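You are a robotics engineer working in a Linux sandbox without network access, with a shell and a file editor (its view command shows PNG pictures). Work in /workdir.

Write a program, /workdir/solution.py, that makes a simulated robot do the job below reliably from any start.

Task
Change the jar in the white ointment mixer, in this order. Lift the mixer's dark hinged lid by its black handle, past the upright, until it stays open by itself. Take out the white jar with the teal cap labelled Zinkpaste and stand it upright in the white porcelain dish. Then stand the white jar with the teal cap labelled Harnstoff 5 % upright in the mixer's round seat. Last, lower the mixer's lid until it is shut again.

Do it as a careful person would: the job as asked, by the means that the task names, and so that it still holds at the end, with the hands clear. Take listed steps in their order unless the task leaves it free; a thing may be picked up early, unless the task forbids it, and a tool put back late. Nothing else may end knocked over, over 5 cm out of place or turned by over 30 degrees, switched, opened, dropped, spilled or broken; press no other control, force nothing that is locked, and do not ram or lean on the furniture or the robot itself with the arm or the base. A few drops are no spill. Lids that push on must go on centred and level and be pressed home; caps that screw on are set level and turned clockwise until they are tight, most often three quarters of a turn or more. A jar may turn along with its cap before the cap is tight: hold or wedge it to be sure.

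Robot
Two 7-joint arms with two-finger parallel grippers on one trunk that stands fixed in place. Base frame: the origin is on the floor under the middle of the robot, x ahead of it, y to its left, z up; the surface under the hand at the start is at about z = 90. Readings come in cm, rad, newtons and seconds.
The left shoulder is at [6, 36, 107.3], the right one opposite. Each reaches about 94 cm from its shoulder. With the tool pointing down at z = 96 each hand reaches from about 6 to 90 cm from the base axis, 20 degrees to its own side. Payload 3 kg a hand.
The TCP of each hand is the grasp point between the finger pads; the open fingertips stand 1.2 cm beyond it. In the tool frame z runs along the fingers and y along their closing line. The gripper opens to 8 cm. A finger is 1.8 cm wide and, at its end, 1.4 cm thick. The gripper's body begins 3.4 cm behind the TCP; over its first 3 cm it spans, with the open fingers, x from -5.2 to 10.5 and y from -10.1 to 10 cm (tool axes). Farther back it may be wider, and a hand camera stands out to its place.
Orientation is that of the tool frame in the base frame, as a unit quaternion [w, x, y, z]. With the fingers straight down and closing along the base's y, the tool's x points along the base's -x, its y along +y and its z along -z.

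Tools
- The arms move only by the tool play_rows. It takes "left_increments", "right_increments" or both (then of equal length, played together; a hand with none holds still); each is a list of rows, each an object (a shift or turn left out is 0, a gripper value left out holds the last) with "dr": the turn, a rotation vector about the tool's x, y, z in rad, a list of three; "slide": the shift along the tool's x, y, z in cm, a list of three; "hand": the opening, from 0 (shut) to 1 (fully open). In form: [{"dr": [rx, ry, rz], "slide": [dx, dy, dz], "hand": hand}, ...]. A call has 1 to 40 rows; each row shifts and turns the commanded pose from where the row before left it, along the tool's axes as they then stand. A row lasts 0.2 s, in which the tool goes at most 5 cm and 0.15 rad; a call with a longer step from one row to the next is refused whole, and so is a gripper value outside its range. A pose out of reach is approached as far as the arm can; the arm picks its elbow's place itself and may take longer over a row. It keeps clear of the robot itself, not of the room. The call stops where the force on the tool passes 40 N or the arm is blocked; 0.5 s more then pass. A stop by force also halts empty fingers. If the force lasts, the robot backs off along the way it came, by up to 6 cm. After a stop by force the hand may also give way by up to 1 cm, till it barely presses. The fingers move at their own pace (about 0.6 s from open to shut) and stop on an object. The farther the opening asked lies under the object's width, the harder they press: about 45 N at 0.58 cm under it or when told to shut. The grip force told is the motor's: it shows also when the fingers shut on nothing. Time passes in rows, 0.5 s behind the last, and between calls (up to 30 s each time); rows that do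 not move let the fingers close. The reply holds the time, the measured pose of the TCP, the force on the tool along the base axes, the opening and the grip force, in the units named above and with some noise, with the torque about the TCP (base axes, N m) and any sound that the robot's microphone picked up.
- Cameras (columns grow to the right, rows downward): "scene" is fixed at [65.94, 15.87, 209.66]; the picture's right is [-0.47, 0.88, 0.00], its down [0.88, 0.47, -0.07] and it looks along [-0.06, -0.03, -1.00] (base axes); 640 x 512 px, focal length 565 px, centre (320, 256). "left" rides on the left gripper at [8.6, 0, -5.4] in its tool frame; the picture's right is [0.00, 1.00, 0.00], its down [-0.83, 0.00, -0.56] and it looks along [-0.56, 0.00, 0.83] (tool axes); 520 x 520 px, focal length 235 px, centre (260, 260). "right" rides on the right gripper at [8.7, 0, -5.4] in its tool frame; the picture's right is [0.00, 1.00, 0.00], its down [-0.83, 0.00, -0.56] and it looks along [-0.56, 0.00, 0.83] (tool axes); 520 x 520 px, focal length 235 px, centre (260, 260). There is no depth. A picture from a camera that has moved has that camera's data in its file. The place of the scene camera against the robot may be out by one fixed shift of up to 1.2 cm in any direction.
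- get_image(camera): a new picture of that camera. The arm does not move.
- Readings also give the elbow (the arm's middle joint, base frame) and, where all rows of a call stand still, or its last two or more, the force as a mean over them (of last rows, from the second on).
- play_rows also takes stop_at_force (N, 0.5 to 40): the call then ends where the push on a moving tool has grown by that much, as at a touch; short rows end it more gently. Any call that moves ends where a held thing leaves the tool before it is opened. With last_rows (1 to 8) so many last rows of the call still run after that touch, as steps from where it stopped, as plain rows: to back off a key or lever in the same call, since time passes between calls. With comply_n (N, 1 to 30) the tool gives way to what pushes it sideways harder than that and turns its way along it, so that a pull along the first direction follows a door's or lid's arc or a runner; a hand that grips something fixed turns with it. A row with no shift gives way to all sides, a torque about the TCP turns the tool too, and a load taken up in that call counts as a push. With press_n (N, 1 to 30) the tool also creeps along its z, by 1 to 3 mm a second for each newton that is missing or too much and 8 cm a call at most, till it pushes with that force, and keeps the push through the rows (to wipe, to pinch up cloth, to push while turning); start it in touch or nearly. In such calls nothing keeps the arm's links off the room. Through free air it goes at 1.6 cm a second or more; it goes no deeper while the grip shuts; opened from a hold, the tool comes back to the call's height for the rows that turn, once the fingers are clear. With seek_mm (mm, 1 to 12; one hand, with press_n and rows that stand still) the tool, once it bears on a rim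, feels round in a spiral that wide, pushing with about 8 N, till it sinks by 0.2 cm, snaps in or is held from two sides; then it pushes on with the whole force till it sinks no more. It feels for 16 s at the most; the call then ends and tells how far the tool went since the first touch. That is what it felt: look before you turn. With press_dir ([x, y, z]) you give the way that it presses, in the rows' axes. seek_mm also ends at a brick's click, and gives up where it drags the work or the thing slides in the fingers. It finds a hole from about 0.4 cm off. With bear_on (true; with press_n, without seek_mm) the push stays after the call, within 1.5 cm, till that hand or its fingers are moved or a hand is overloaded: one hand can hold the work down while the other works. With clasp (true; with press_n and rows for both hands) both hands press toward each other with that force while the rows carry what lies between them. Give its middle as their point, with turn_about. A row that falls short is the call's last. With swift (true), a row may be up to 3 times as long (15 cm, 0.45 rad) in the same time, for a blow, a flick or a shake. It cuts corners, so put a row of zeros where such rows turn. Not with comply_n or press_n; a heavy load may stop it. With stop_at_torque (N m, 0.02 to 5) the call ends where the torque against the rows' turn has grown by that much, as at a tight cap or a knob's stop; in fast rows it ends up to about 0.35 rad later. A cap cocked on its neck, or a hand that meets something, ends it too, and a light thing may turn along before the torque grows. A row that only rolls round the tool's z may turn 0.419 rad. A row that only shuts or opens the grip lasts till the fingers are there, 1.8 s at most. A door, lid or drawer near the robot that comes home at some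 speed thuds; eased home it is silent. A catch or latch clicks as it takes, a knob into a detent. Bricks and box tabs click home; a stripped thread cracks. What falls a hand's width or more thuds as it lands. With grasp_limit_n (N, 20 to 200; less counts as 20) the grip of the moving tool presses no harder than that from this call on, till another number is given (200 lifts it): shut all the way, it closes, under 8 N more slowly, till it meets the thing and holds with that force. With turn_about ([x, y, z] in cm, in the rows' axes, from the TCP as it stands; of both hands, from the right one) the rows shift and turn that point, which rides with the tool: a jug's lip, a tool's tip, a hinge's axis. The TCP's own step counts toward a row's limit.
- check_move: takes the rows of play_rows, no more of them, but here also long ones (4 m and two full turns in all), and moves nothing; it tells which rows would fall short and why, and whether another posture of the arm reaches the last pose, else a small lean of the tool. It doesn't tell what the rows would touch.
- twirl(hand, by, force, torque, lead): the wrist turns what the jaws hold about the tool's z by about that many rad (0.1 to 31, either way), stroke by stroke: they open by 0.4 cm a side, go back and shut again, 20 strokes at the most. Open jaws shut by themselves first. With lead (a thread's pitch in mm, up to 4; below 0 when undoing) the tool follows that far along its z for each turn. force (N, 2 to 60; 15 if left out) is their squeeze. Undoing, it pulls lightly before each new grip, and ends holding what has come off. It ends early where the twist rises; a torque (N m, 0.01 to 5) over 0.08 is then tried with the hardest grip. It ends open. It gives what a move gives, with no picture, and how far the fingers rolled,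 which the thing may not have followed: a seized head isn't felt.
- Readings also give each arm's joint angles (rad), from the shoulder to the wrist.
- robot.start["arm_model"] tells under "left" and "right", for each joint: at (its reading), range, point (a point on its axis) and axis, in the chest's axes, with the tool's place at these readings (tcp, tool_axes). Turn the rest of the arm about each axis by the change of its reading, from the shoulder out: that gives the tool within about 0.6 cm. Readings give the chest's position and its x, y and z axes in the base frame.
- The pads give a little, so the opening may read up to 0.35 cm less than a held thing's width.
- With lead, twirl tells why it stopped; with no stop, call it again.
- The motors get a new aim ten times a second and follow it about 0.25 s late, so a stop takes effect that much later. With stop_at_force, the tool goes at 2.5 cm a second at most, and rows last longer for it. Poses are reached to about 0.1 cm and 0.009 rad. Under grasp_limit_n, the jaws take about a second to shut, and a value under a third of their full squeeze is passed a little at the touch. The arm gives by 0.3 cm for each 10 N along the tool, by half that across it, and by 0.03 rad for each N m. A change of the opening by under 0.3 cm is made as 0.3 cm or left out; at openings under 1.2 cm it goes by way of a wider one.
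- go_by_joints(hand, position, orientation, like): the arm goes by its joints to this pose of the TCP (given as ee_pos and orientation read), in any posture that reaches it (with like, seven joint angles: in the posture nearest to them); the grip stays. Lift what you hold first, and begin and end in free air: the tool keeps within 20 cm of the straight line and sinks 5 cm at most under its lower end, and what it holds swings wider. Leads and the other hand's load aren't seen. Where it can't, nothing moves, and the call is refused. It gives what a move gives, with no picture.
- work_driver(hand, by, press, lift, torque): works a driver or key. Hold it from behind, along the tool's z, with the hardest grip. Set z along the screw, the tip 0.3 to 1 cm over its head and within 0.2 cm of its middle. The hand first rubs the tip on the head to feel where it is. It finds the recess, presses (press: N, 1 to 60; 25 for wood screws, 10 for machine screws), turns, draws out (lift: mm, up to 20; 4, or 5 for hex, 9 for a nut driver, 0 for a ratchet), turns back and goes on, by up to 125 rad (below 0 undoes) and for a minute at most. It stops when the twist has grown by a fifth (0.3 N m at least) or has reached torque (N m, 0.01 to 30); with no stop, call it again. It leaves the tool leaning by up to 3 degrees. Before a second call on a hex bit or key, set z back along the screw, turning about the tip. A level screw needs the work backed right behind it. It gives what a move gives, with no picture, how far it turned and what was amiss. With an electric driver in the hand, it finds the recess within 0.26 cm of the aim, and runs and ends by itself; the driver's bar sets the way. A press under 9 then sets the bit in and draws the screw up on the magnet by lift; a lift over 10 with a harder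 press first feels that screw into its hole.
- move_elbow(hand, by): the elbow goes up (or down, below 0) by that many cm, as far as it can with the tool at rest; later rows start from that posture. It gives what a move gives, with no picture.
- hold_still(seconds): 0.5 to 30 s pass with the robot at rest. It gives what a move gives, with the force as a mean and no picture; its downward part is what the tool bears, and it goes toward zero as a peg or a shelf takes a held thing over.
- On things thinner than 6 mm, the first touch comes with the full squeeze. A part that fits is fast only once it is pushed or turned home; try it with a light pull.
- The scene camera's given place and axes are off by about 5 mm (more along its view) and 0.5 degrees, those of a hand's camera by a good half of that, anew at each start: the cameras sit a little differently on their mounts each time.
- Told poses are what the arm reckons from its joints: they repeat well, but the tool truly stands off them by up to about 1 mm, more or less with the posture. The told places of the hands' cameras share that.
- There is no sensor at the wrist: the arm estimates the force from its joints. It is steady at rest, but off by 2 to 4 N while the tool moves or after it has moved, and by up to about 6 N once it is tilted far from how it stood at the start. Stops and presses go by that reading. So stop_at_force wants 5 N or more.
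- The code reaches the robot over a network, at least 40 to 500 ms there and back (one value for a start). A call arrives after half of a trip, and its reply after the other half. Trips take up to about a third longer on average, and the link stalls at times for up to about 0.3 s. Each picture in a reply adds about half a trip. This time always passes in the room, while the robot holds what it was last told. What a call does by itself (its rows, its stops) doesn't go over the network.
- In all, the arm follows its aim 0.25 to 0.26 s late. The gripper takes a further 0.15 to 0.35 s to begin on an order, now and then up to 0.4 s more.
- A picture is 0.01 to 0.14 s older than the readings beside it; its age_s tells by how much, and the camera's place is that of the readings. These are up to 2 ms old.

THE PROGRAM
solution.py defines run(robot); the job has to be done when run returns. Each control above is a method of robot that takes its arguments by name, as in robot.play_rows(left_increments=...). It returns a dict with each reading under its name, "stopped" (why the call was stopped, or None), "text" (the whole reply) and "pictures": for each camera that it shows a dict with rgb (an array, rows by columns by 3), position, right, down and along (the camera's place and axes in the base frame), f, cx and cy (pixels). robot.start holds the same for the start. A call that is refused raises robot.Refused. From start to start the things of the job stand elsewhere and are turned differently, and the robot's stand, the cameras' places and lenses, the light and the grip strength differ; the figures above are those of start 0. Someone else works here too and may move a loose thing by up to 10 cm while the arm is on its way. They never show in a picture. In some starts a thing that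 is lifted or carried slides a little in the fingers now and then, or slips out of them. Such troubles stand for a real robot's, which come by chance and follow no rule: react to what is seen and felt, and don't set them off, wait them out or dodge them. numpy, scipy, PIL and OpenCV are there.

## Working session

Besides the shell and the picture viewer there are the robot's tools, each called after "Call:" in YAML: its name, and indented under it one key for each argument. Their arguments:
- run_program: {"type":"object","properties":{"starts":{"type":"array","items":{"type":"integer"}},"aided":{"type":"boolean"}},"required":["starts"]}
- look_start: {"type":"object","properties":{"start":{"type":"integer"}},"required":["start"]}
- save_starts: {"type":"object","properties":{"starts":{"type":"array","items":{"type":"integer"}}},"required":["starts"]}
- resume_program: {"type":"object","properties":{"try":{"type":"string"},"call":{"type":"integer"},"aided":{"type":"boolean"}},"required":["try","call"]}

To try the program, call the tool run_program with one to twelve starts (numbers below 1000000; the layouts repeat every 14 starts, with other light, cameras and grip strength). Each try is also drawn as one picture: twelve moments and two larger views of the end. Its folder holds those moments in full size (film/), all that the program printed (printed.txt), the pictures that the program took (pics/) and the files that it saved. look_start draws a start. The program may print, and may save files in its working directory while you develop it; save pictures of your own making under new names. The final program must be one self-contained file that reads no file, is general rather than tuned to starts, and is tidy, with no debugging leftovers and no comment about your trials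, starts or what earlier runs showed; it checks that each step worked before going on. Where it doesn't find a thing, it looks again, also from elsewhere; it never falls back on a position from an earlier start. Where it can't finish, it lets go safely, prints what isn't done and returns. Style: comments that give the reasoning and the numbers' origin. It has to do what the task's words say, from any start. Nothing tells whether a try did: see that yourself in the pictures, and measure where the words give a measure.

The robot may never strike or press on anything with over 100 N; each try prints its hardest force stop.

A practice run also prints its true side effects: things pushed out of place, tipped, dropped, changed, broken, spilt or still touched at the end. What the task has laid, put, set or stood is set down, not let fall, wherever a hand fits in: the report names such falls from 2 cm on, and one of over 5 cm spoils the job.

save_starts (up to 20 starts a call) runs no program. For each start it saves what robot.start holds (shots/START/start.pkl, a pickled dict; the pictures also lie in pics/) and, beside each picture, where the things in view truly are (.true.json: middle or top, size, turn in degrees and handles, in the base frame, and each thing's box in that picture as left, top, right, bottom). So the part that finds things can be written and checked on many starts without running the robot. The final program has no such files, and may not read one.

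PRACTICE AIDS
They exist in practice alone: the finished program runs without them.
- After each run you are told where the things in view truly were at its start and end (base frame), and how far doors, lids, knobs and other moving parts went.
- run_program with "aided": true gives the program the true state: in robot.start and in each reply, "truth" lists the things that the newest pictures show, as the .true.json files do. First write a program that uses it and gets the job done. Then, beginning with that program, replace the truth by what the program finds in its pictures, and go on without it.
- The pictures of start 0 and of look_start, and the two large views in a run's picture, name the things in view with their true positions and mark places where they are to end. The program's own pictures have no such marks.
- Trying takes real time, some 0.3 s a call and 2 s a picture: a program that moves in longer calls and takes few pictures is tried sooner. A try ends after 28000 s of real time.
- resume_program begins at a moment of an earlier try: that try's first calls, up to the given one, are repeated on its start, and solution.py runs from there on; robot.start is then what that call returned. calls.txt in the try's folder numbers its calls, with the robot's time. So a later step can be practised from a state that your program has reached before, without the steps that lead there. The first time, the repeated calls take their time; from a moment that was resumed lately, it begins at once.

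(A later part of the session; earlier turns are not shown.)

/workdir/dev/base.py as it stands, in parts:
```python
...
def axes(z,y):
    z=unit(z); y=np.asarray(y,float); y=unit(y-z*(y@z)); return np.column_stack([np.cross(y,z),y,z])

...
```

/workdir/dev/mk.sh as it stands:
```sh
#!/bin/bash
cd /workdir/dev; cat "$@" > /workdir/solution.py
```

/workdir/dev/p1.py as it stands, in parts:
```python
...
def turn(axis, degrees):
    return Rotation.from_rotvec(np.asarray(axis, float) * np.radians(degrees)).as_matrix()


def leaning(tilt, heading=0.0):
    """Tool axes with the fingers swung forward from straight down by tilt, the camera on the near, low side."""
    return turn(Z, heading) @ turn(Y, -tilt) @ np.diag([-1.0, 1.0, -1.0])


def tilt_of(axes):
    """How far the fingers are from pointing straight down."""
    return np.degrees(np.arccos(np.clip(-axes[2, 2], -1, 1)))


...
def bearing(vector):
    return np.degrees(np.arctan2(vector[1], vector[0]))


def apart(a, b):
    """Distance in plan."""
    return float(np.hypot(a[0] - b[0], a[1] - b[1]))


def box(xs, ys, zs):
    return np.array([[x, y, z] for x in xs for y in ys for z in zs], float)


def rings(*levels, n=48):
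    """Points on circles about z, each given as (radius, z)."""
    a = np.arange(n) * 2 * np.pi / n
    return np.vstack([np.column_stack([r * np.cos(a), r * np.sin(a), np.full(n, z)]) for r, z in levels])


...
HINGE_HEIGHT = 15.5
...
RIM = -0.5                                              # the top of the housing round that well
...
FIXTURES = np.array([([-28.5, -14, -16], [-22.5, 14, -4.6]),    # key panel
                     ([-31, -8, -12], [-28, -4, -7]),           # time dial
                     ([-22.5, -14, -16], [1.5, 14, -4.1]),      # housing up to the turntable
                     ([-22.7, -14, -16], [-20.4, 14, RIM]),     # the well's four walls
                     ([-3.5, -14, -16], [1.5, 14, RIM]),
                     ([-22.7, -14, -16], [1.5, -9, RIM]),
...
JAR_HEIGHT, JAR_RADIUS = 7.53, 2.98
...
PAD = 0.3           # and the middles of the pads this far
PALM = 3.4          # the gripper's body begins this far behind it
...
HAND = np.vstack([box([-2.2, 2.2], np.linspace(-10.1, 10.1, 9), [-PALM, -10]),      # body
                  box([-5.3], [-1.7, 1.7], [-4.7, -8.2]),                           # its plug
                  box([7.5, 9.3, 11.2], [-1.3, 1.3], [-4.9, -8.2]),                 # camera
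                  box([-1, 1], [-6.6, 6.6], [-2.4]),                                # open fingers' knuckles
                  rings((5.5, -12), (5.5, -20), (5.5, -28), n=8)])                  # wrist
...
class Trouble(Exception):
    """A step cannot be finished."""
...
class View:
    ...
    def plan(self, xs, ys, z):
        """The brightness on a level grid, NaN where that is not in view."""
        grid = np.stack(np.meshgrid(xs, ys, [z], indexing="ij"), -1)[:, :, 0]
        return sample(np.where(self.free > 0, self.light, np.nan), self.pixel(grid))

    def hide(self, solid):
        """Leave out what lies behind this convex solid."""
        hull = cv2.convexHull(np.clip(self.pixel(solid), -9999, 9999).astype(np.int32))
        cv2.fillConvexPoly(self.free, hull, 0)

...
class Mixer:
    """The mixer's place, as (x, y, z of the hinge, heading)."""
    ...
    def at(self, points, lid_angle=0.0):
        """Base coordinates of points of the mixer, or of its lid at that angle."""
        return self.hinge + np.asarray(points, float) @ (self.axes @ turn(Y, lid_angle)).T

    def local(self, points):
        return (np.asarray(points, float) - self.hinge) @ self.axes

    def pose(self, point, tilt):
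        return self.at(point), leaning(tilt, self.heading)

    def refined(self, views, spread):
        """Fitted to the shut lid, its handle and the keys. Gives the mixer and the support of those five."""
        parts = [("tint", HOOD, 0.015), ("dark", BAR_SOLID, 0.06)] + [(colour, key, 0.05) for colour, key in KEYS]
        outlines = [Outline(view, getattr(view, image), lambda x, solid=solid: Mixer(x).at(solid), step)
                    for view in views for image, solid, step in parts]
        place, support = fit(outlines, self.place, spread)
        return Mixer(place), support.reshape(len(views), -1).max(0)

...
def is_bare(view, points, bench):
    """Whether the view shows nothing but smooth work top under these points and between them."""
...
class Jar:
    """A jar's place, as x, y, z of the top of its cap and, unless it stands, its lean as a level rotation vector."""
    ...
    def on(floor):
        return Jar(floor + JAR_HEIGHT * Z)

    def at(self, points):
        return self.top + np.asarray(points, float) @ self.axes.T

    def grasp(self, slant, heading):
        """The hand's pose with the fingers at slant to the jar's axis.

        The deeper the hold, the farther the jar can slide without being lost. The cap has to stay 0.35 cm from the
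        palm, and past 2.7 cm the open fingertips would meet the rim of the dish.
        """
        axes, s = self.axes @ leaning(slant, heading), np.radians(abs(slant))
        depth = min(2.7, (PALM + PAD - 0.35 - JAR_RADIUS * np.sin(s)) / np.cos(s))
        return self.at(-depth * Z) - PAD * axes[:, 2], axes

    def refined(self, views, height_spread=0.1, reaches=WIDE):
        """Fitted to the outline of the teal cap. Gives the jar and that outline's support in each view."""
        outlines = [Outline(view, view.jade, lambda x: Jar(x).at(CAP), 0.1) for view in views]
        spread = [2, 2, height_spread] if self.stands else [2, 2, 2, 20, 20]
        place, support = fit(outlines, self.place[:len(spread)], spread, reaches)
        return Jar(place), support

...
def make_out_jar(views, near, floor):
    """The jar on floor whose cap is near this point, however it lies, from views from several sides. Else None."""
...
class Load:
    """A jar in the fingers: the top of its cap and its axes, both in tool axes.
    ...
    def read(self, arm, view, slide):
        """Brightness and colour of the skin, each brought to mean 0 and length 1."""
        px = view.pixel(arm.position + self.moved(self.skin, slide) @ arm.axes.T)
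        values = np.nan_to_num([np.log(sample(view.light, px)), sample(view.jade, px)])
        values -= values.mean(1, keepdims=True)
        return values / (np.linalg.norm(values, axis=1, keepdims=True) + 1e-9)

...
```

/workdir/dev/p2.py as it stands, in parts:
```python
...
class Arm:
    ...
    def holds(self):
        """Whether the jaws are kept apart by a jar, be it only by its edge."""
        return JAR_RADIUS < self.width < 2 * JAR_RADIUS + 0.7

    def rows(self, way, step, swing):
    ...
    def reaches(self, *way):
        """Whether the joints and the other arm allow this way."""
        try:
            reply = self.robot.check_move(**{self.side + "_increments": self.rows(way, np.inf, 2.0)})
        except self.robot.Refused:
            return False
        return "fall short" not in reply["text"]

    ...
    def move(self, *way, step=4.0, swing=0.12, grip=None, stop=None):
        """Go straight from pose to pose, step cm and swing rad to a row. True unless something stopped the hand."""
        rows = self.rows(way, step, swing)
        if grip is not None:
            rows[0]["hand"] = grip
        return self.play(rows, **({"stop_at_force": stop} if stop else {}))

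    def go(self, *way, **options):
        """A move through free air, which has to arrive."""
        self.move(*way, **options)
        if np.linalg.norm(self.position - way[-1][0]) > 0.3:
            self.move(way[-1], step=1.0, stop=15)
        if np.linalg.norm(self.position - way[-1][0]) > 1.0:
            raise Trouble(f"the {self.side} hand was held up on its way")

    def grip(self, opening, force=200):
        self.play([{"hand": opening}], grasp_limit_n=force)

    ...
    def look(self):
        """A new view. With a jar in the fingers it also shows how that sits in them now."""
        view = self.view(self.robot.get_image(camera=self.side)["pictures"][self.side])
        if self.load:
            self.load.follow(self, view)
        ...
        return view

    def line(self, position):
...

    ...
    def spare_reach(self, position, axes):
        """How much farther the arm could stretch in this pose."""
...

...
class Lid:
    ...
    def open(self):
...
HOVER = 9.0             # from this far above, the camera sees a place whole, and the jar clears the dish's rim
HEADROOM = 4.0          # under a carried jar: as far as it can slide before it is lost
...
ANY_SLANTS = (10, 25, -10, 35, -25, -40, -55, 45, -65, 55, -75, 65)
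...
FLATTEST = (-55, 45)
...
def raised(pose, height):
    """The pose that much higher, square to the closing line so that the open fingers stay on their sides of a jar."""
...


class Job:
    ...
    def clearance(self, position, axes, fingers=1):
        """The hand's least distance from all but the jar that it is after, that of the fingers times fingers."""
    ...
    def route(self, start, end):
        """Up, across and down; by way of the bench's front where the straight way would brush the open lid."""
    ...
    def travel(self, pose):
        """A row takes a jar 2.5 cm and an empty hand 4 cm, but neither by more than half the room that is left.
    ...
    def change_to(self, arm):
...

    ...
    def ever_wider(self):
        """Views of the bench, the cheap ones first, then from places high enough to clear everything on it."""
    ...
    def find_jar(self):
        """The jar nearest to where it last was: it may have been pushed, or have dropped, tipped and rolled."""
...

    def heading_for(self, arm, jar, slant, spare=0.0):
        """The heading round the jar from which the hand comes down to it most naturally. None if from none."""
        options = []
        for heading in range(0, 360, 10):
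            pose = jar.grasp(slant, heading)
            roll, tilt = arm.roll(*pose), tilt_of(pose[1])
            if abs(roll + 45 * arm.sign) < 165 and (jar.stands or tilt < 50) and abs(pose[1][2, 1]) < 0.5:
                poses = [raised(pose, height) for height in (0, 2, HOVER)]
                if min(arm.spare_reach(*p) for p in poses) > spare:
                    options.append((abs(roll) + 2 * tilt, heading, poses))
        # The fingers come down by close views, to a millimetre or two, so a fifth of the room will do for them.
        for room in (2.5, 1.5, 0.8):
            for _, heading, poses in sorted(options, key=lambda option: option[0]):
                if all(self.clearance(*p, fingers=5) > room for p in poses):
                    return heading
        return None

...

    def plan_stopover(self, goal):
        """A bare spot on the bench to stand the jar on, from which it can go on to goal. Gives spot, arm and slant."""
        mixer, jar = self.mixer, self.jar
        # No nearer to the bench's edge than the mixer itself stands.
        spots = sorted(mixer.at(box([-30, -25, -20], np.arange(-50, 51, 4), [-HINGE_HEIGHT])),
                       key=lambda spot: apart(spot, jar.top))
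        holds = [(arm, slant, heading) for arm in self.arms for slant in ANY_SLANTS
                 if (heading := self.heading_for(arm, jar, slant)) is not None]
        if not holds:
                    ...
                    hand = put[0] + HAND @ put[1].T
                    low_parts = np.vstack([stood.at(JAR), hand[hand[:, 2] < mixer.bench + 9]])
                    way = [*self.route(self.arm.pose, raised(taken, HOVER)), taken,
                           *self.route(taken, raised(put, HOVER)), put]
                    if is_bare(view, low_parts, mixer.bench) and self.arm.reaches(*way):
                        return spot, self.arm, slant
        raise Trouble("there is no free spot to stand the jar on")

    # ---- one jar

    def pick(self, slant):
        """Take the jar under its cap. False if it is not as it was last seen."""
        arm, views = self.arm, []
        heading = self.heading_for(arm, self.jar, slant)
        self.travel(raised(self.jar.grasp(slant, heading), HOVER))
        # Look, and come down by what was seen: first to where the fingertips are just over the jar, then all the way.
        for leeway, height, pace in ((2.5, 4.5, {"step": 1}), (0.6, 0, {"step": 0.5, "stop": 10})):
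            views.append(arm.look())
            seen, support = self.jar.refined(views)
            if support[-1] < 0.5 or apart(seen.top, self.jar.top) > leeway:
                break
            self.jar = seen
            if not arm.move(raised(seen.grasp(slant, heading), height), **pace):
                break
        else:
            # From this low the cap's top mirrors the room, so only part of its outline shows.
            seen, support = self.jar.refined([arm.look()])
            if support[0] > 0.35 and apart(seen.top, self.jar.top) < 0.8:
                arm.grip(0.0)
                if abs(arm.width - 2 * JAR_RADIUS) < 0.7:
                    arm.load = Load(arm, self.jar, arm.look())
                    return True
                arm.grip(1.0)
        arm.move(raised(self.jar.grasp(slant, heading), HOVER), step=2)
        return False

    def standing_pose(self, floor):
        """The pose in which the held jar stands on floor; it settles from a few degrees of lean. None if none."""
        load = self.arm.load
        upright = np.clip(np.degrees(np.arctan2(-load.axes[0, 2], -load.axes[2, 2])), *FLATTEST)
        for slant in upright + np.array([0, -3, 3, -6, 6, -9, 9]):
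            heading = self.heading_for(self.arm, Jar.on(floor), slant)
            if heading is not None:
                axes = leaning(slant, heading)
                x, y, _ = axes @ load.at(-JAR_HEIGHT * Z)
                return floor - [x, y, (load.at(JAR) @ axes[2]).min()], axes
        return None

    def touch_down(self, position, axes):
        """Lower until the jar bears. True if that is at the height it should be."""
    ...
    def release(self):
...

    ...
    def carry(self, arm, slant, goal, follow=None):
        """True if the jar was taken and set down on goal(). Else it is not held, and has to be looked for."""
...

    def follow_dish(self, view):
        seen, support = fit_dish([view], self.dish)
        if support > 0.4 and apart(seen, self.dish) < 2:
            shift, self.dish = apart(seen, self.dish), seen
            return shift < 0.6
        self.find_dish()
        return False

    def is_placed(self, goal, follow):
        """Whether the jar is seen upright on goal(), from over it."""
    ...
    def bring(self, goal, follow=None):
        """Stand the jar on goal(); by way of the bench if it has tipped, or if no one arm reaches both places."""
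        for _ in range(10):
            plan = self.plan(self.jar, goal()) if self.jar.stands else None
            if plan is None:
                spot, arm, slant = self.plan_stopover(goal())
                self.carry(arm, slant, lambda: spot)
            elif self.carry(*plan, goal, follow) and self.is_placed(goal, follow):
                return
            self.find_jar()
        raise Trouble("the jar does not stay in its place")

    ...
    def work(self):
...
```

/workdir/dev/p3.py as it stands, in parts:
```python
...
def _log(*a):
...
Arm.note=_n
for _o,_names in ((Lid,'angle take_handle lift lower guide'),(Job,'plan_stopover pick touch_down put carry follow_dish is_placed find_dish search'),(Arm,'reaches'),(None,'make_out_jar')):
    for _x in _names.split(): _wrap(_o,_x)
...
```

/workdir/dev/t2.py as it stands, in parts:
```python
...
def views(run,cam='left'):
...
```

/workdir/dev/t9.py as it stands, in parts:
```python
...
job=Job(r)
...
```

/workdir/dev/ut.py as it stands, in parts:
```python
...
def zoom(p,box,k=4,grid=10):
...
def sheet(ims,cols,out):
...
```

View /workdir/runs/033_start94/film.png

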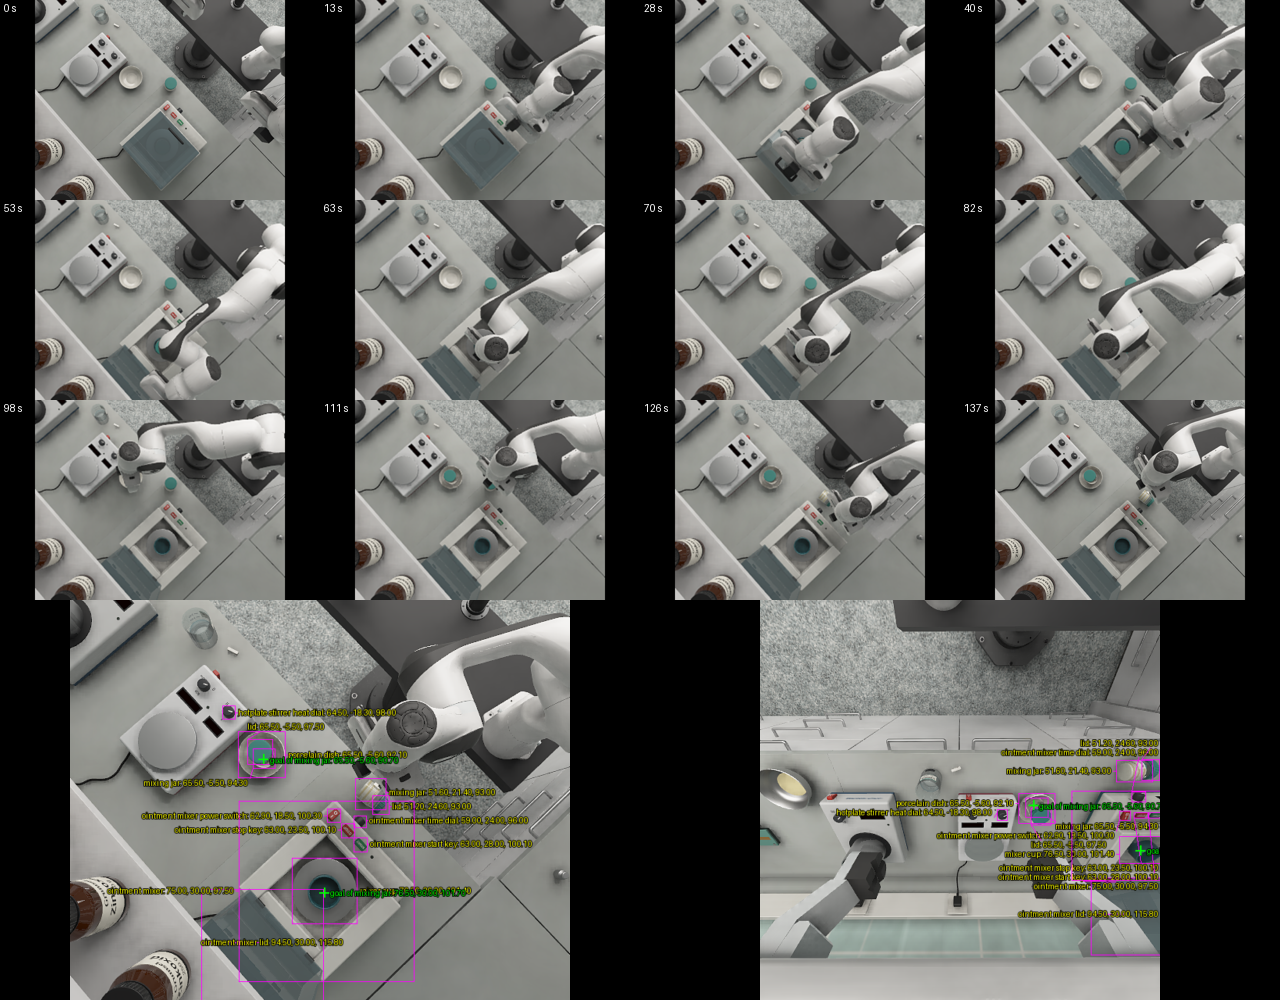

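```bash
cd /workdir/dev; cat ../runs/033_start94/calls.txt | tr '\n' ';' | cut -c1-2500; echo; python3 - <<'E'
from t2 import *
V=views('033_start94')
for k,v in V.items(): print(k,v.tcp,'%.0f'%tilt_of(v.tool))
E
```

```text
1 2.5 s play_rows;2 4.3 s play_rows;3 4.5 s get_image;4 6.0 s play_rows;5 6.2 s get_image;6 8.1 s play_rows;7 8.3 s get_image;8 10.3 s play_rows;9 10.4 s get_image;10 12.5 s play_rows;11 16.0 s play_rows;12 18.4 s play_rows;13 27.6 s play_rows;14 35.1 s play_rows;15 37.8 s play_rows;16 40.5 s play_rows;17 40.6 s get_image;18 43.8 s play_rows;19 47.4 s play_rows;20 48.6 s play_rows;21 52.8 s play_rows;22 54.1 s play_rows;23 55.7 s play_rows;24 58.0 s play_rows;25 59.5 s play_rows;26 59.6 s get_image;27 61.6 s play_rows;28 61.7 s get_image;29 63.5 s play_rows;30 63.6 s get_image;31 66.3 s play_rows;32 66.5 s get_image;33 68.3 s play_rows;34 68.5 s get_image;35 69.9 s play_rows;36 71.2 s hold_still;37 72.6 s play_rows;38 74.2 s play_rows;39 74.4 s get_image;40 76.3 s play_rows;41 76.5 s get_image;42 79.0 s play_rows;43 79.1 s get_image;44 81.6 s play_rows;45 81.7 s get_image;46 84.2 s play_rows;47 84.4 s get_image;48 86.2 s play_rows;49 86.4 s get_image;50 88.9 s play_rows;51 89.0 s get_image;52 90.9 s play_rows;53 91.0 s get_image;54 93.1 s play_rows;55 93.3 s get_image;56 97.8 s play_rows;57 98.0 s get_image;58 99.2 s play_rows;59 99.3 s get_image;60 103.8 s play_rows;61 104.0 s get_image;62 105.3 s play_rows;63 107.0 s play_rows;64 107.8 s play_rows;65 108.0 s get_image;66 110.9 s play_rows;67 111.1 s get_image;68 112.8 s play_rows;69 112.9 s get_image;70 115.5 s play_rows;71 115.6 s get_image;72 117.5 s play_rows;73 117.6 s get_image;74 118.9 s play_rows;75 120.2 s hold_still;76 121.8 s play_rows;77 123.5 s play_rows;78 123.6 s get_image;79 126.2 s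 play_rows;80 126.3 s get_image;81 128.8 s play_rows;82 129.0 s get_image;83 131.3 s play_rows;84 131.4 s get_image;85 132.7 s play_rows;86 136.5 s play_rows;

0 [ 48.74  41.1  141.  ] 0
3 [ 60.53  24.12 129.41] 0
6 [ 68.52  30.08 121.88] 0
8 [ 63.6   30.03 117.86] 40
10 [ 67.52  29.92 132.48] 40
23 [ 67.57  29.9  132.41] 40
35 [ 67.47  30.15 132.64] 40
37 [ 76.47  30.08 115.69] 10
40 [ 76.5   30.05 111.33] 10
42 [ 76.48  30.03 106.76] 10
44 [ 76.49  30.04 106.77] 10
50 [ 76.47  30.16 122.76] 10
53 [ 80.24  37.04 116.74] 5
55 [ 73.13  30.61 116.66] 5
58 [ 79.01  23.18 116.64] 5
60 [ 76.47  30.22 115.92] 10
62 [ 76.39  30.3  111.31] 10
65 [ 76.48  30.34 106.91] 10
67 [ 76.47  30.32 106.92] 10
69 [ 76.43  30.31 114.16] 10
72 [ 65.32  -5.23 104.84] 10
74 [ 65.42  -5.52 100.44] 10
77 [65.46 -5.5  95.86] 10
81 [ 65.53  -5.61 104.59] 10
84 [ 53.15  11.22 104.12] 10
86 [53.02 11.02 99.51] 10
88 [52.95 11.03 95.08] 10
91 [52.95 11.03 95.07] 10
96 [ 53.03  11.05 111.13] 10
99 [ 54.78  30.34 104.99] 5
101 [ 46.3   25.44 105.07] 5
103 [ 51.19  16.74 105.04] 5
```

```bash
cd /workdir/dev; cat t12.py; python3 - <<'E'
from t2 import *
V=views('033_start94')
vs=[V[k] for k in (99,101,103)]
j=make_out_jar(vs,np.array([51.2,24.6,95]),90.0); print(j.place,j.at([[0,0,-0.75],[0,0,-3.93]]))
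sheet([zoom(v.rgb,(0,0,520,520),1,0) for v in [V[96]]+vs[:2]],3,'/workdir/pics/a.png')
E
```

```text
from t9 import *
import json
for i in range(14):
    T={}
    for c in ('scene','left','right'):
        for t in json.load(open(f'/workdir/shots/{i}/pics/000_{c}.true.json'))['things']: T.setdefault(t['name'],t)
    L=T['ointment mixer lid']['centre']; job.mixer=m=Mixer([L[0]+11.2,L[1],105.5,0]); job.dish=np.array(T['catch dish'].get('centre') or T['catch dish']['top'])
    new=Jar([L[0]+11.2-35.5,L[1]-19,97.53]); old=Jar.on(m.at(SEAT)); o=[]
    for jar,other,goal in ((old,new,job.dish),(new,Jar.on(job.dish),m.at(SEAT))):
        job.other_jar=other; p=job.plan(jar,goal)
        if p is None: o.append(None); continue
        arm,s=p; o.append((arm.side[0],s))
        for e in (jar,Jar.on(goal)):
            h=job.heading_for(arm,e,s); P=e.grasp(s,h); o.append('h%d c%.1f/%.1f r%.1f'%((h+180)%360-180,job.clearance(*P,99),job.clearance(*raised(P,9)),arm.spare_reach(*raised(P,9))))
    print(i,m.local(job.dish)[:2],*o)
[ 51.16  25.37  92.94 -89.32 -11.07] [[51.25 24.63 92.94]
 [51.65 21.47 92.94]]
```

View /workdir/pics/a.png

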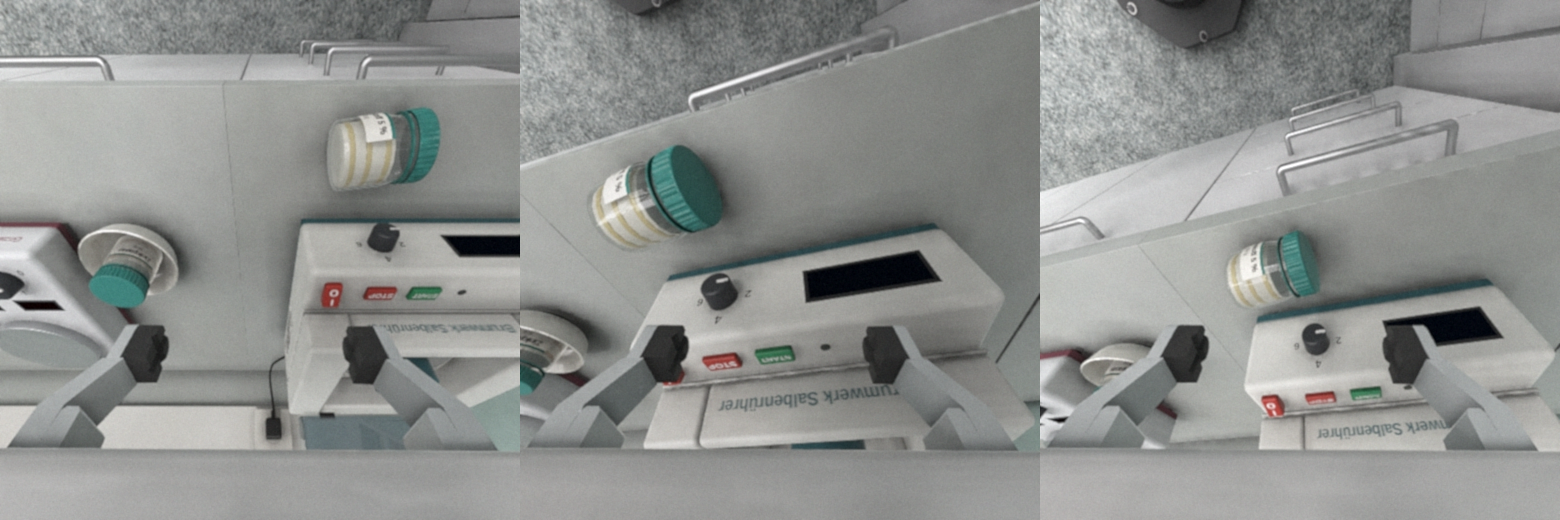

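```bash
cd /workdir/dev; cat t9.py | head -30; cat > t17.py <<'E'
from t9 import *
rng=np.random.default_rng(0)
def lying(mid,h):
    d=turn(Z,h)[:,0]; return Jar([*(np.array([*mid,92.98])+d*JAR_HEIGHT/2),*(90*np.cross(Z,d)[:2])])
def cases(n):
    out=[]
    while len(out)<n:
        hx,ym=[(83.5,25),(83.5,30),(83.5,35),(88.5,30)][rng.choice(4,p=[.43,.43,.07,.07])]
        m=Mixer([hx,ym,105.5,0]); mid=np.array([hx-35.5,ym-19])+rng.normal(0,6,2); j=lying(mid,rng.uniform(0,360))
        P=m.local(j.at(np.vstack([rings((2.98,-d),n=16) for d in (0,2.5,5,7.5)])))
        if mid[0]<45.5 or any(((P>lo)&(P<hi)).all(1).any() for lo,hi in FIXTURES[:7]): continue
        out.append((m,j))
    return out
if __name__=='__main__':
    bad=0; C=cases(120)
    for m,j in C:
        job.mixer=m; job.dish=np.array([70,m.hinge[1]-29,90.7]); job.other_jar=Jar.on(job.dish)
        ok=next(((a.side,s) for a in job.arms for s in ANY_SLANTS if job.heading_for(a,j,s) is not None),None)
        if ok is None: bad+=1; print(m.local(j.at(-3.76*Z))[:2],'%.0f'%bearing(j.axes[:,2]))
    print(bad,len(C))
E
time python3 t17.py
```

```text
import sys,pickle,time
src=open('/workdir/dev/p1.py').read()+open('/workdir/dev/p2.py').read()
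exec(src)
np.set_printoptions(precision=1,suppress=True,linewidth=200)
class R: pass
r=R(); r.start=pickle.load(open('/workdir/shots/0/start.pkl','rb'))
job=Job(r)
def tipped(top,lean,d): return Jar([*top,*(lean*turn(Z,d+90)[:2,0])])
def holds(jar): return [(arm.side[0],s) for arm in job.arms for s in ANY_SLANTS if job.heading_for(arm,jar,s) is not None]
if __name__=='__main__':
  for hx,ym in ((83.5,25),(83.5,35),(88.5,30)):
    job.mixer=m=Mixer([hx,ym,105.5,0]); job.dish=np.array([68,ym-27,90.7]); print('mixer',hx,ym)
    job.other_jar=Jar([hx-35.5,ym-19,97.53])
    print(' cup  ',[(d,(holds(tipped(m.at([-12,0,3.35])+4.2*turn(Z,d)[:,0],56,d)) or [None])[0]) for d in range(-180,180,30)])
    job.other_jar=Jar.on(job.dish)
    print(' bench',[(d,(holds(tipped(np.array([hx-35.5,ym-19,93])+(3+7.5)*turn(Z,d)[:,0]*(1 if abs(d)<100 else .4),90,d)) or [None])[0]) for d in range(-180,180,30)])
[-36.3 -15.2] 6
[-32.3 -17.7] 112
[-37.   -9.5] -21
[-33.2 -22.5] 6
[-34.3 -14.8] 24
[-30.4 -18.5] 87
[-27.6 -19.1] -15
[-33.  -16.8] 16
[-29.  -20.7] 99
[-35.8 -18.5] 124
[-33.3 -15.3] -27
[-32.4 -21.9] 70
[-32.  -20.2] -30
[-26.  -26.5] 66
[-37.6 -13.9] 23
[-34.3 -21.3] -2
[-30.9 -22.7] 50
[-31.5 -16.9] 131
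[-35.6  -8.9] -36
[-37.9 -14.6] 70
[-39.1 -13.3] -64
[-35.   -9.4] -3
[-28.6 -21.3] -40
[-28.9 -20.9] 82
[-27.4 -19.4] 56
[-27.8 -22.2] 140
[-35.6 -17.2] 17
[-24.9 -21.9] 138
[-33.7 -19.1] 66
[-24.2 -29.3] 93
[-33.8 -11.3] 97
[-34.8 -14.2] 28
[-32.3 -12.6] -74
[-27.9 -20.2] 165
[-35.6 -20.2] -22
[-37.6 -14.5] 10
[-34.7 -17. ] 81
[-33.4 -16.1] 72
[-34.6 -22.8] 48
[-32.2 -13.5] -78
[-32.7 -20.6] 72
[-34.3 -14.1] 58
42 120
real	0m3.472s
user	0m3.584s
sys	0m0.043s
```

```bash
cd /workdir/dev; cat > t18.py <<'E'
from t17 import *
import collections
def ok_pose(arm,pose,room):
    if abs(arm.roll(*pose)+45*arm.sign)>=165: return False
    P=[raised(pose,h) for h in (0,2,HOVER)]
    return min(arm.spare_reach(*p) for p in P)>0 and all(job.clearance(*p,fingers=5)>room for p in P)
def rescue(j,kinds):
    b=bearing(j.axes[:,2])
    for name,dh,depth,up,tilts,rolls in kinds:
        for tilt in tilts:
          for roll in rolls:
            for h in (dh,dh+180):
                axes=leaning(tilt,b+h)@turn([1,0,0],roll); pose=(j.at(-depth*Z)-up*axes[:,2],axes)
                if ok_pose(job.arms[0],pose,0.8): return name,tilt,roll
C=cases(300); bad=[]
for m,j in C:
    job.mixer=m; job.dish=np.array([70,m.hinge[1]-29,90.7]); job.other_jar=Jar.on(job.dish)
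    if next(((a.side,s) for a in job.arms for s in ANY_SLANTS if job.heading_for(a,j,s) is not None),None) is None: bad.append((m,j))
print(len(bad))
T=(0,20,-20,35,-35)
for kinds in ([('side',0,3.76,0.6,T,(0,))],[('side',0,3.76,0.6,T,(0,12,-12,24,-24))],[('end',90,3.76,1.2,T,(0,))],[('side',0,3.76,0.6,T,(0,)),('end',90,3.76,1.2,T,(0,))],
              [('side',0,3.76,0.6,T,(0,12,-12,24,-24)),('end',90,3.76,1.2,T,(0,))],[('side',0,3.76,0.6,T,(0,12,-12,24,-24)),('side2',0,6,0.6,T,(0,12,-12,24,-24)),('side1',0,1.3,0.6,T,(0,12,-12,24,-24))],
              [('side',0,3.76,0.6,T,(0,12,-12,24,-24)),('side2',0,6,0.6,T,(0,12,-12,24,-24)),('side1',0,1.3,0.6,T,(0,12,-12,24,-24)),('end',90,3.76,1.2,T,(0,))]):
    c=collections.Counter(); left=[]
    for m,j in bad:
        job.mixer=m; job.dish=np.array([70,m.hinge[1]-29,90.7]); job.other_jar=Jar.on(job.dish)
        r=rescue(j,kinds); c[r and r[0]]+=1
        if r is None: left.append((np.round(m.local(j.at(-3.76*Z))[:2]).astype(int).tolist(),int(bearing(j.axes[:,2]))))
    print(dict(c))
print(left)
E
time python3 t18.py
```

```text
107
{'side': 67, None: 40}
{'side': 85, None: 22}
{'end': 73, None: 34}
{'side': 67, 'end': 35, None: 5}
{'side': 85, 'end': 19, None: 3}
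{'side': 85, None: 9, 'side2': 6, 'side1': 7}
{'side': 85, 'end': 7, 'side2': 6, 'side1': 7, None: 2}
[([-18, -20], -92), ([-23, -19], 20)]
real	0m9.511s
user	0m9.604s
sys	0m0.084s
```

```bash
cd /workdir/dev; python3 - <<'E'
s=open('p1.py').read()
old=s[s.index("    def grasp(self, slant, heading):"):s.index("    def refined(self, views, height_spread")]
new='''    def grasp(self, slant, heading, twist=0):
        """The hand's pose with the fingers at slant to the jar's axis, and the hand twisted about them.

        The deeper the hold, the farther the jar can slide without being lost. The cap has to stay 0.35 cm from the
        palm, and past 2.7 cm the open fingertips would meet the rim of the dish. Square fingers take the middle.
        """
        axes, s = self.axes @ leaning(slant, heading) @ turn(Z, twist), np.radians(abs(slant))
        depth = min(2.7, (PALM + PAD - 0.35 - JAR_RADIUS * np.sin(s)) / np.cos(s)) if slant < 90 else JAR_HEIGHT / 2
        return self.at(-depth * Z) - PAD * axes[:, 2], axes

'''
s=s.replace(old,new)
s=s.replace('''        return Jar(floor + JAR_HEIGHT * Z)

''','''        return Jar(floor + JAR_HEIGHT * Z)

    @staticmethod
    def lying_on(floor, heading):
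        """With its cap toward that heading."""
        along, across, _ = turn(Z, heading).T
        return Jar([*(floor + JAR_RADIUS * Z + JAR_HEIGHT / 2 * along), *(90 * across[:2])])

''')
open('p1.py','w').write(s)

s=open('p2.py').read()
s=s.replace("        return JAR_RADIUS < self.width < 2 * JAR_RADIUS + 0.7\n","        return self.width > JAR_RADIUS\n")
s=s.replace('''        """Whether the jaws are kept apart by a jar, be it only by its edge."""''','''        """Whether the shut jaws are kept apart by a jar, be it only by its edge."""''')
s=s.replace("def heading_for(self, arm, jar, slant, spare=0.0):","def heading_for(self, arm, jar, slant, spare=0.0, twist=0):")
s=s.replace("            pose = jar.grasp(slant, heading)\n","            pose = jar.grasp(slant, heading, twist)\n")

old=s[s.index("    def plan_stopover(self, goal):"):s.index("    # ---- one jar")]
new='''    def bare_spots(self):
        """Spots on the bench with 7 cm of bare top all round, the nearest first, each with a view that shows it."""
        mixer = self.mixer
        # No nearer to the bench's edge than the mixer itself stands.
        spots = sorted(mixer.at(box([-30, -25, -20], np.arange(-50, 51, 4), [-HINGE_HEIGHT])),
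                       key=lambda spot: apart(spot, self.jar.top))
        for view in self.ever_wider():
            view.hide(mixer.at(box([-28.5, 1.5], [-14, 14], [-HINGE_HEIGHT, RIM])))
            yield from ((spot, view) for spot in spots if is_bare(view, spot + rings((7, 0)), mixer.bench))

    def has_way(self, taken, put, view):
        """Whether the arm can go to the one pose and on to the other, and finds the bench bare under the hand there."""
        hand = put[0] + HAND @ put[1].T
        low_parts = np.vstack([put[0], hand[hand[:, 2] < self.mixer.bench + 9]])
        way = [*self.route(self.arm.pose, raised(taken, HOVER)), taken, *self.route(taken, raised(put, HOVER)), put]
        return is_bare(view, low_parts, self.mixer.bench) and self.arm.reaches(*way)

    def first_arm(self, holds):
        """Of these (slant, twist), those that one arm can take on the jar, each with its pose. It goes to work."""
        for arm in self.arms:
            headings = [(*hold, self.heading_for(arm, self.jar, hold[0], twist=hold[1])) for hold in holds]
            found = [(s, t, self.jar.grasp(s, heading, t)) for s, t, heading in headings if heading is not None]
            if found:
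                self.change_to(arm)
                return found
        return []

    def plan_stopover(self, goal):
        """A slant and a spot on the bench to stand the jar on, from which it can go on to goal. None if none do."""
        holds = self.first_arm([(slant, 0) for slant in ANY_SLANTS])
        for spot, view in self.bare_spots() if holds else []:
            stood = Jar.on(spot)
            for slant, _, taken in holds if self.plan(stood, goal) else []:
                tilt = np.clip(slant, *FLATTEST)
                heading = self.heading_for(self.arm, stood, tilt, 1.0)
                if heading is not None and self.has_way(taken, stood.grasp(tilt, heading), view):
                    return slant, spot
        return None

    def plan_laying(self):
        """A twist of square fingers, and the pose in which they lay the jar in the open, its cap toward the robot.

        A quarter twist takes the jar by its two ends, with just 0.2 cm to spare at each, so that comes last.
        """
        holds = [] if self.jar.stands else self.first_arm([(90, twist) for twist in (0, 180, 90, 270)])
        if not holds:
            raise Trouble("the jar cannot be fetched from where it is")
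        for spot, view in self.bare_spots():
            laid = Jar.lying_on(spot, self.arm.line(spot) + 180)
            if any(self.heading_for(self.arm, laid, slant, 2.0) is not None for slant in ANY_SLANTS):
                for _, twist, taken in holds:
                    heading = self.heading_for(self.arm, laid, 90, 1.0, twist)
                    if heading is not None and self.has_way(taken, put := laid.grasp(90, heading, twist), view):
                        return twist, put
        raise Trouble("there is no free spot for the jar")

'''
s=s.replace(old,new)

old=s[s.index("    def pick(self, slant):"):s.index("    def standing_pose(self, floor):")]
new='''    def pick(self, slant, twist=0):
        """Take the jar. False if it is not as it was last seen."""
        arm, views = self.arm, []
        heading = self.heading_for(arm, self.jar, slant, twist=twist)

        def over_jar(height):
            return raised(self.jar.grasp(slant, heading, twist), height)

        self.travel(over_jar(HOVER))
        # Look, and come down by what was seen: first to where the fingertips are just over the jar, then all the way.
        for leeway, height, pace in ((2.5, 4.5, {"step": 1}), (0.6, 0, {"step": 0.5, "stop": 10})):
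            views.append(arm.look())
            seen, support = self.jar.refined(views)
            if support[-1] < 0.5 or apart(seen.top, self.jar.top) > leeway:
                break
            self.jar = seen
            if not arm.move(over_jar(height), **pace):
                break
        else:
            # From this low the cap's top mirrors the room, so only part of its outline shows.
            seen, support = self.jar.refined([arm.look()])
            if support[0] > 0.35 and apart(seen.top, self.jar.top) < 0.8:
                arm.grip(0.0)
                if abs(arm.width - (JAR_HEIGHT if twist % 180 else 2 * JAR_RADIUS)) < 0.7:
                    arm.load = Load(arm, self.jar, arm.look())
                    return True
                arm.grip(1.0)
        arm.move(over_jar(HOVER), step=2)
        return False

'''
s=s.replace(old,new)

s=s.replace('''    def follow_dish(self, view):
''','''    def lay_aside(self):
        """Move a tipped jar that leaves the hand no room to stand it up."""
        twist, put = self.plan_laying()
        if self.pick(90, twist):
            try:
                self.arm.go(raised(self.arm.pose, HOVER), step=2.5)
                self.travel(raised(put, HEADROOM))
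                if not self.touch_down(*put):
                    raise Trouble("the jar cannot be laid down")
            except Dropped:
                print("The jar slipped from the fingers.")
            self.release()

    def follow_dish(self, view):
''')
old=s[s.index("            plan = self.plan(self.jar, goal()) if self.jar.stands else None"):s.index('''            self.find_jar()
        raise Trouble("the jar does not stay''')]
new='''            if self.jar.stands and (plan := self.plan(self.jar, goal())):
                if self.carry(*plan, goal, follow) and self.is_placed(goal, follow):
                    return
            elif stopover := self.plan_stopover(goal()):
                slant, spot = stopover
                self.carry(self.arm, slant, lambda: spot)
            else:
                self.lay_aside()
'''
s=s.replace(old,new)
open('p2.py','w').write(s)
E
cat > t18.py <<'E'
from t17 import *
import collections
C=cases(300); c=collections.Counter(); left=[]
for m,j in C:
    job.mixer=m; job.dish=np.array([70,m.hinge[1]-29,90.7]); job.other_jar=Jar.on(job.dish)
    if next(((a.side,s) for a in job.arms for s in ANY_SLANTS if job.heading_for(a,j,s) is not None),None): continue
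    r=next(((a.side,t) for a in job.arms for t in (0,180,90,270) if job.heading_for(a,j,90,twist=t) is not None),None); c[r]+=1
    if r is None: left.append((np.round(m.local(j.at(-3.76*Z))[:2]).astype(int).tolist(),int(bearing(j.axes[:,2]))))
print(c,left)
for hx,ym in ((83.5,25),(83.5,35),(88.5,30)):
    job.mixer=m=Mixer([hx,ym,105.5,0]); job.dish=np.array([80,ym-29,90.7]); job.other_jar=Jar.on(job.dish); a=job.arms[0]
    for y in (-22,-26,-30,-38,22,30):
        spot=m.at([-30,y,-15.5]); L=Jar.lying_on(spot,a.line(spot)+180)
        print(hx,ym,y,[s for s in ANY_SLANTS if job.heading_for(a,L,s,2.0) is not None],[t for t in (0,180,90,270) if job.heading_for(a,L,90,1.0,t) is not None])
E
python3 t18.py; cat p4.py | head -60
```

```text
Counter({('left', 0): 52, ('left', 90): 35, None: 11, ('left', 180): 7, ('left', 270): 2}) [([-29, -21], -40), ([-27, -19], 56), ([-32, -15], 44), ([-18, -20], -92), ([-32, -15], 23), ([-33, -14], 19), ([-31, -17], 33), ([-22, -20], 83), ([-20, -25], -32), ([-31, -18], 60), ([-23, -19], 20)]
83.5 25 -22 [] [90, 270]
83.5 25 -26 [-65, 55, -75, 65] [0, 180, 90, 270]
83.5 25 -30 [45, -65, 55, -75, 65] [0, 180, 90, 270]
83.5 25 -38 [45, -65, 55, -75, 65] [0, 180, 90, 270]
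83.5 25 22 [45, -65, 55, 65] [90, 270]
83.5 25 30 [45, -65, 55, -75, 65] [0, 180, 90, 270]
83.5 35 -22 [] [90, 270]
83.5 35 -26 [-55, 45, -65, 55, -75, 65] [0, 180, 90, 270]
83.5 35 -30 [45, -65, 55, -75, 65] [0, 180, 90, 270]
83.5 35 -38 [-55, 45, -65, 55, -75, 65] [0, 180, 90, 270]
83.5 35 22 [45] [90, 270]
83.5 35 30 [45, -65, 55, -75, 65] [0, 180, 90, 270]
88.5 30 -22 [] [90, 270]
88.5 30 -26 [45, -65, 55, -75, 65] [0, 180, 90, 270]
88.5 30 -30 [45, -65, 55, -75, 65] [0, 180, 90, 270]
88.5 30 -38 [-55, 45, -65, 55, -75, 65] [0, 180, 90, 270]
88.5 30 22 [45, 55] [90, 270]
88.5 30 30 [45, -65, 55, -75, 65] [0, 180, 90, 270]

# ---- dev scenarios
MODES=['bench','well']
_put=Job.put; _todo={}; _truth=[None]
def _scen(self,goal,follow=None):
    if 'rng' not in _todo:
        _todo['rng']=np.random.default_rng(int(self.robot.start['pictures']['left']['rgb'].sum())+SEED); _todo['m']=list(MODES)
    rng=_todo['rng']; arm=self.arm; m=_todo['m']
    def off(lo,hi): return turn(Z,rng.uniform(0,360))@X*rng.uniform(lo,hi)
    if self.done==1 and 'well' in m:
        m.remove('well'); o=off(1.0,2.6); _log('SCEN well',o); arm.go((arm.position+o,arm.axes),step=2); arm.grip(1.0)
    if self.done==1 and 'dish' in m:
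        m.remove('dish'); o=off(2,5); _log('SCEN dish',o); p,a=self.standing_pose(self.dish); self.travel(arm.within_reach(p+o+7*Z,a)); arm.grip(1.0)
    if self.done==2 and 'seat' in m:
        m.remove('seat'); o=off(1.3,6); _log('SCEN seat',o); p,a=self.standing_pose(goal()); self.travel((p+o+7*Z,a)); arm.grip(1.0)
    if self.done==2 and 'bench' in m:
        m.remove('bench')
        for _ in range(200):
            h=rng.uniform(0,360); R=turn(turn(Z,h)@Y,72)
            p=self.mixer.at([rng.uniform(-31,-26),rng.choice([-25,24]),-15.5]); a=R@leaning(10,rng.uniform(0,360))
            pts=arm.load.at(JAR)@a.T; q=p-pts.mean(0)*[1,1,0]+Z*(0.3-pts[:,2].min())
            low=(q+HAND@a.T)[:,2].min()-self.mixer.bench
            if low<2: q=q+Z*(2-low)
            if low>0 and abs(a[2,1])<0.3 and apart(p,self.dish)>15 and self.clearance(q,a)>1.8 and self.clearance(q+9*Z,a)>1.8 and arm.reaches(*self.route(arm.pose,(q+9*Z,a)),(q,a)):
                _log('SCEN bench',h,p); self.travel((q+9*Z,a)); arm.go((q,a),step=1); arm.grip(1.0)
    return _put(self,goal,follow)
Job.put=_scen
_gi=Arm.look
def _look(self):
    r=self.robot.get_image(camera=self.side); _truth[0]=r.get('truth')
    v=self.view(r['pictures'][self.side])
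    if self.load:
        self.load.follow(self,v); v.hide(self.position+self.load.at(1.1*JAR)@self.axes.T)
    return v
Arm.look=_look
_fj=Job.find_jar
def _f(self):
    _fj(self); t=_truth[0]
    if t:
        t=t if isinstance(t,list) else t.get('things',t)
        def pos(x): return np.array(x.get('centre') or x.get('top'),float)
        J=[pos(x) for x in t if x['name']=='mixing jar']; C=[pos(x) for x in t if x['name']=='lid']
        if J and C:
            j=min(J,key=lambda p:np.linalg.norm(p-self.jar.top)); c=min(C,key=lambda p:np.linalg.norm(p-self.jar.top)); u=unit(c-j)
            _log('TRUTH lean %.0f dir %.0f  err top %.2f axis %.1f'%(np.degrees(np.arccos(u[2])),bearing(u),np.linalg.norm(c+0.75*u-self.jar.top),np.degrees(np.arccos(min(1,u@self.jar.axes[:,2])))))
Job.find_jar=_f
SEED=0

_search=Job.search
def _s(self,views,spot,name):
    p=_search(self,views,spot,name)
    if 'moved' in MODES:
        rng=np.random.default_rng(int(self.robot.start['pictures']['left']['rgb'].sum())+SEED+len(name))
        for _ in range(99):
            o=turn(Z,rng.uniform(0,360))@X*rng.uniform(2,10); l=self.mixer.local(p+o)
            if l[1]<-19 and l[0]>-38: break
        _log('SCEN moved',name,o); p=p+o
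    return p
Job.search=_s
```

```bash
cd /workdir/dev; cp p1.py /tmp/p1c.py; python3 - <<'E'
s=open('p3.py').read()
s=s.replace("'plan_stopover pick touch_down","'plan_stopover plan_laying lay_aside pick touch_down")
open('p3.py','w').write(s)
s=open('p4.py').read()
s=s.replace("MODES=['bench','well']","MODES=['bench']").replace("@X*","@np.eye(3)[0]*")
s+='''
_ps=Job.plan_stopover
def _blind(self,goal):
    if self.jar.lean>80 and self.jar.top[2]<95 and 'blind' not in _todo:
        rng=_todo['rng']; arm=self.arm; m=self.mixer
        for _ in range(400):
            mid=m.at([*(np.array([-35.5,-17])+rng.normal(0,6,2)),-15.5]); j=Jar.lying_on(mid,rng.uniform(0,360))
            if mid[0]<49 or apart(mid,self.dish)<12: continue
            P=m.local(j.at(np.vstack([rings((3.3,-d),n=16) for d in (-.3,2.5,5,7.8)])))
            if any(((P>lo)&(P<hi)).all(1).any() for lo,hi in FIXTURES[:7]): continue
            if any(self.heading_for(a,j,s) is not None for a in self.arms for s in ANY_SLANTS): continue
            ts=[t for t in (0,180,90,270) if self.heading_for(arm,j,90,twist=t) is not None]
            ts=[t for t in ts if self.heading_for(arm,self.jar,90,twist=t) is not None]
            if not ts: continue
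            t=ts[0]; put=j.grasp(90,self.heading_for(arm,j,90,twist=t),t); _log('SCEN blind',m.local(mid),bearing(j.axes[:,2]),t)
            if self.pick(90,t):
                try:
                    arm.go(raised(arm.pose,HOVER),step=2.5); self.travel(raised(put,HEADROOM)); self.touch_down(*put); _todo['blind']=1
                except Dropped: pass
                self.release()
            self.find_jar(); break
    return _ps(self,goal)
Job.plan_stopover=_blind
'''
open('p5.py','w').write(s)
E
./mk.sh p1.py p2.py p3.py; cat rep.sh
```

```text
#!/bin/bash
# rep.sh runprefix : one digest line per try
cd /workdir; for d in runs/$1_*; do echo "== $d $(grep -c . $d/calls.txt) calls"; python3 - $d/log.txt <<'P'
import sys,re
o=[]
for l in open(sys.argv[1]):
    l=l.strip(); w=l.split(' ')[0]; r=l.split('->')[-1].strip()
    if w=='angle': o.append('A%.0f'%float(r))
    elif w=='pick': o.append('pick%s%s'%(l.split()[1],'' if r=='True' else ':FALSE'))
    elif w in('touch_down','put','is_placed','follow_dish','take_handle','reaches') and r=='False': o.append(w+':FALSE')
    elif w=='is_placed': o.append('placed')
    elif w=='follow':
        n=[float(x) for x in re.findall(r'-?\d+\.?\d*',r)]
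        if n[0]>0.12 or max(map(abs,n[1:]))>0.3: o.append('slide'+r.replace('None','').replace('  ',' '))
    elif w=='cap':
        s=float(re.findall(r'-?\d+\.?\d*',r)[-1])
        if s<0.6: o.append('s%.2f'%s)
    elif w in('DROPPED','guide'): o.append(w)
    elif w in('find_jar','find_dish','plan_stopover','TRUTH','SCEN'): o.append('\n   '+(l if w.isupper() else w+' '+r))
print(' '.join(o))
P
done
```

Call:
run_program:
  starts: [94]

```text
start 94: the program ran to its end; ended at 48 s after 23 calls; force stops 0; side effects: none; picture: runs/034_start94/film.png
truly, at the start (base frame, cm): ointment mixer lid middle [77.3, 30.0, 109.6], turned to -0.0 degrees (shut 0.0, open 100.0); catch dish top [65.5, -5.6, 90.7], turned -91.0 degrees; mixing jar middle [53.0, 11.0, 93.6], turned -90.0 degrees; lid middle [53.0, 11.0, 96.8], turned -90.0 degrees
truly, at the end (base frame, cm): ointment mixer lid middle [91.6, 30.0, 117.0], turned to 84.7 degrees (shut 0.0, open 100.0); mixing jar middle [76.5, 30.0, 105.4], turned -90.0 degrees; catch dish top [65.5, -5.6, 90.7], turned -91.0 degrees; mixing jar middle [53.0, 11.0, 93.6], turned -90.0 degrees; mixer cup seat top [76.5, 30.0, 101.7], turned -90.0 degrees; lid middle [76.5, 30.0, 108.6], turned -90.0 degrees; urea jar middle [96.4, 32.8, 148.3], turned -100.0 degrees; zinc oxide jar middle [96.6, 20.0, 148.3], turned -97.0 degrees; ointment mixer start key middle [63.0, 28.0, 100.1], slid to -0.0 (shut 0.0, open 0.2); mixer cup middle [76.5, 30.0, 101.4], turned to 0.0 degrees (shut 0.0, open 360.0); ointment mixer stop key middle [63.0, 23.5, 100.1], slid to -0.0 (shut 0.0, open 0.2); lid middle [96.6, 20.0, 154.2], turned -97.0 degrees; ointment mixer power switch middle [62.9, 18.5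, 100.3], turned to -12.0 degrees (shut -12.0, open 12.0); ointment mixer middle [75.0, 30.0, 97.5], turned -90.0 degrees; ointment mixer time dial middle [59.0, 24.0, 96.0], turned to 0.0 degrees (shut 0.0, open 180.0)
truly, parts that move: ointment mixer lid turns from 0 (shut) to 100 (open) degrees: -0 at the start, -0 to 84.9 on the way, 84.7 at the end; ointment mixer stop key slides from 0 (shut) to 2 (open) mm: -0 at the start, -0 to -0 on the way, -0 at the end; ointment mixer start key slides from 0 (shut) to 2 (open) mm: -0 at the start, -0 to -0 on the way, -0 at the end; ointment mixer power switch turns from -12 (shut) to 12 (open) degrees: -12 at the start, -12 to -12 on the way, -12 at the end; ointment mixer time dial turns from 0 (shut) to 180 (open) degrees: 0 at the start, 0 to 0 on the way, 0 at the end; making bench first unit first drawer slides from 0 (shut) to 430 (open) mm: 0 at the start, 0 to 0 on the way, 0 at the end; mixer cup turns from 0 (shut) to 360 (open) degrees: 0 at the start, 0 to 0 on the way, 0 at the end
Stopped: the lid is not to be made out. Not done: open the lid; stand the Zinkpaste jar in the dish; stand the Harnstoff jar in the seat; shut the lid.
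```

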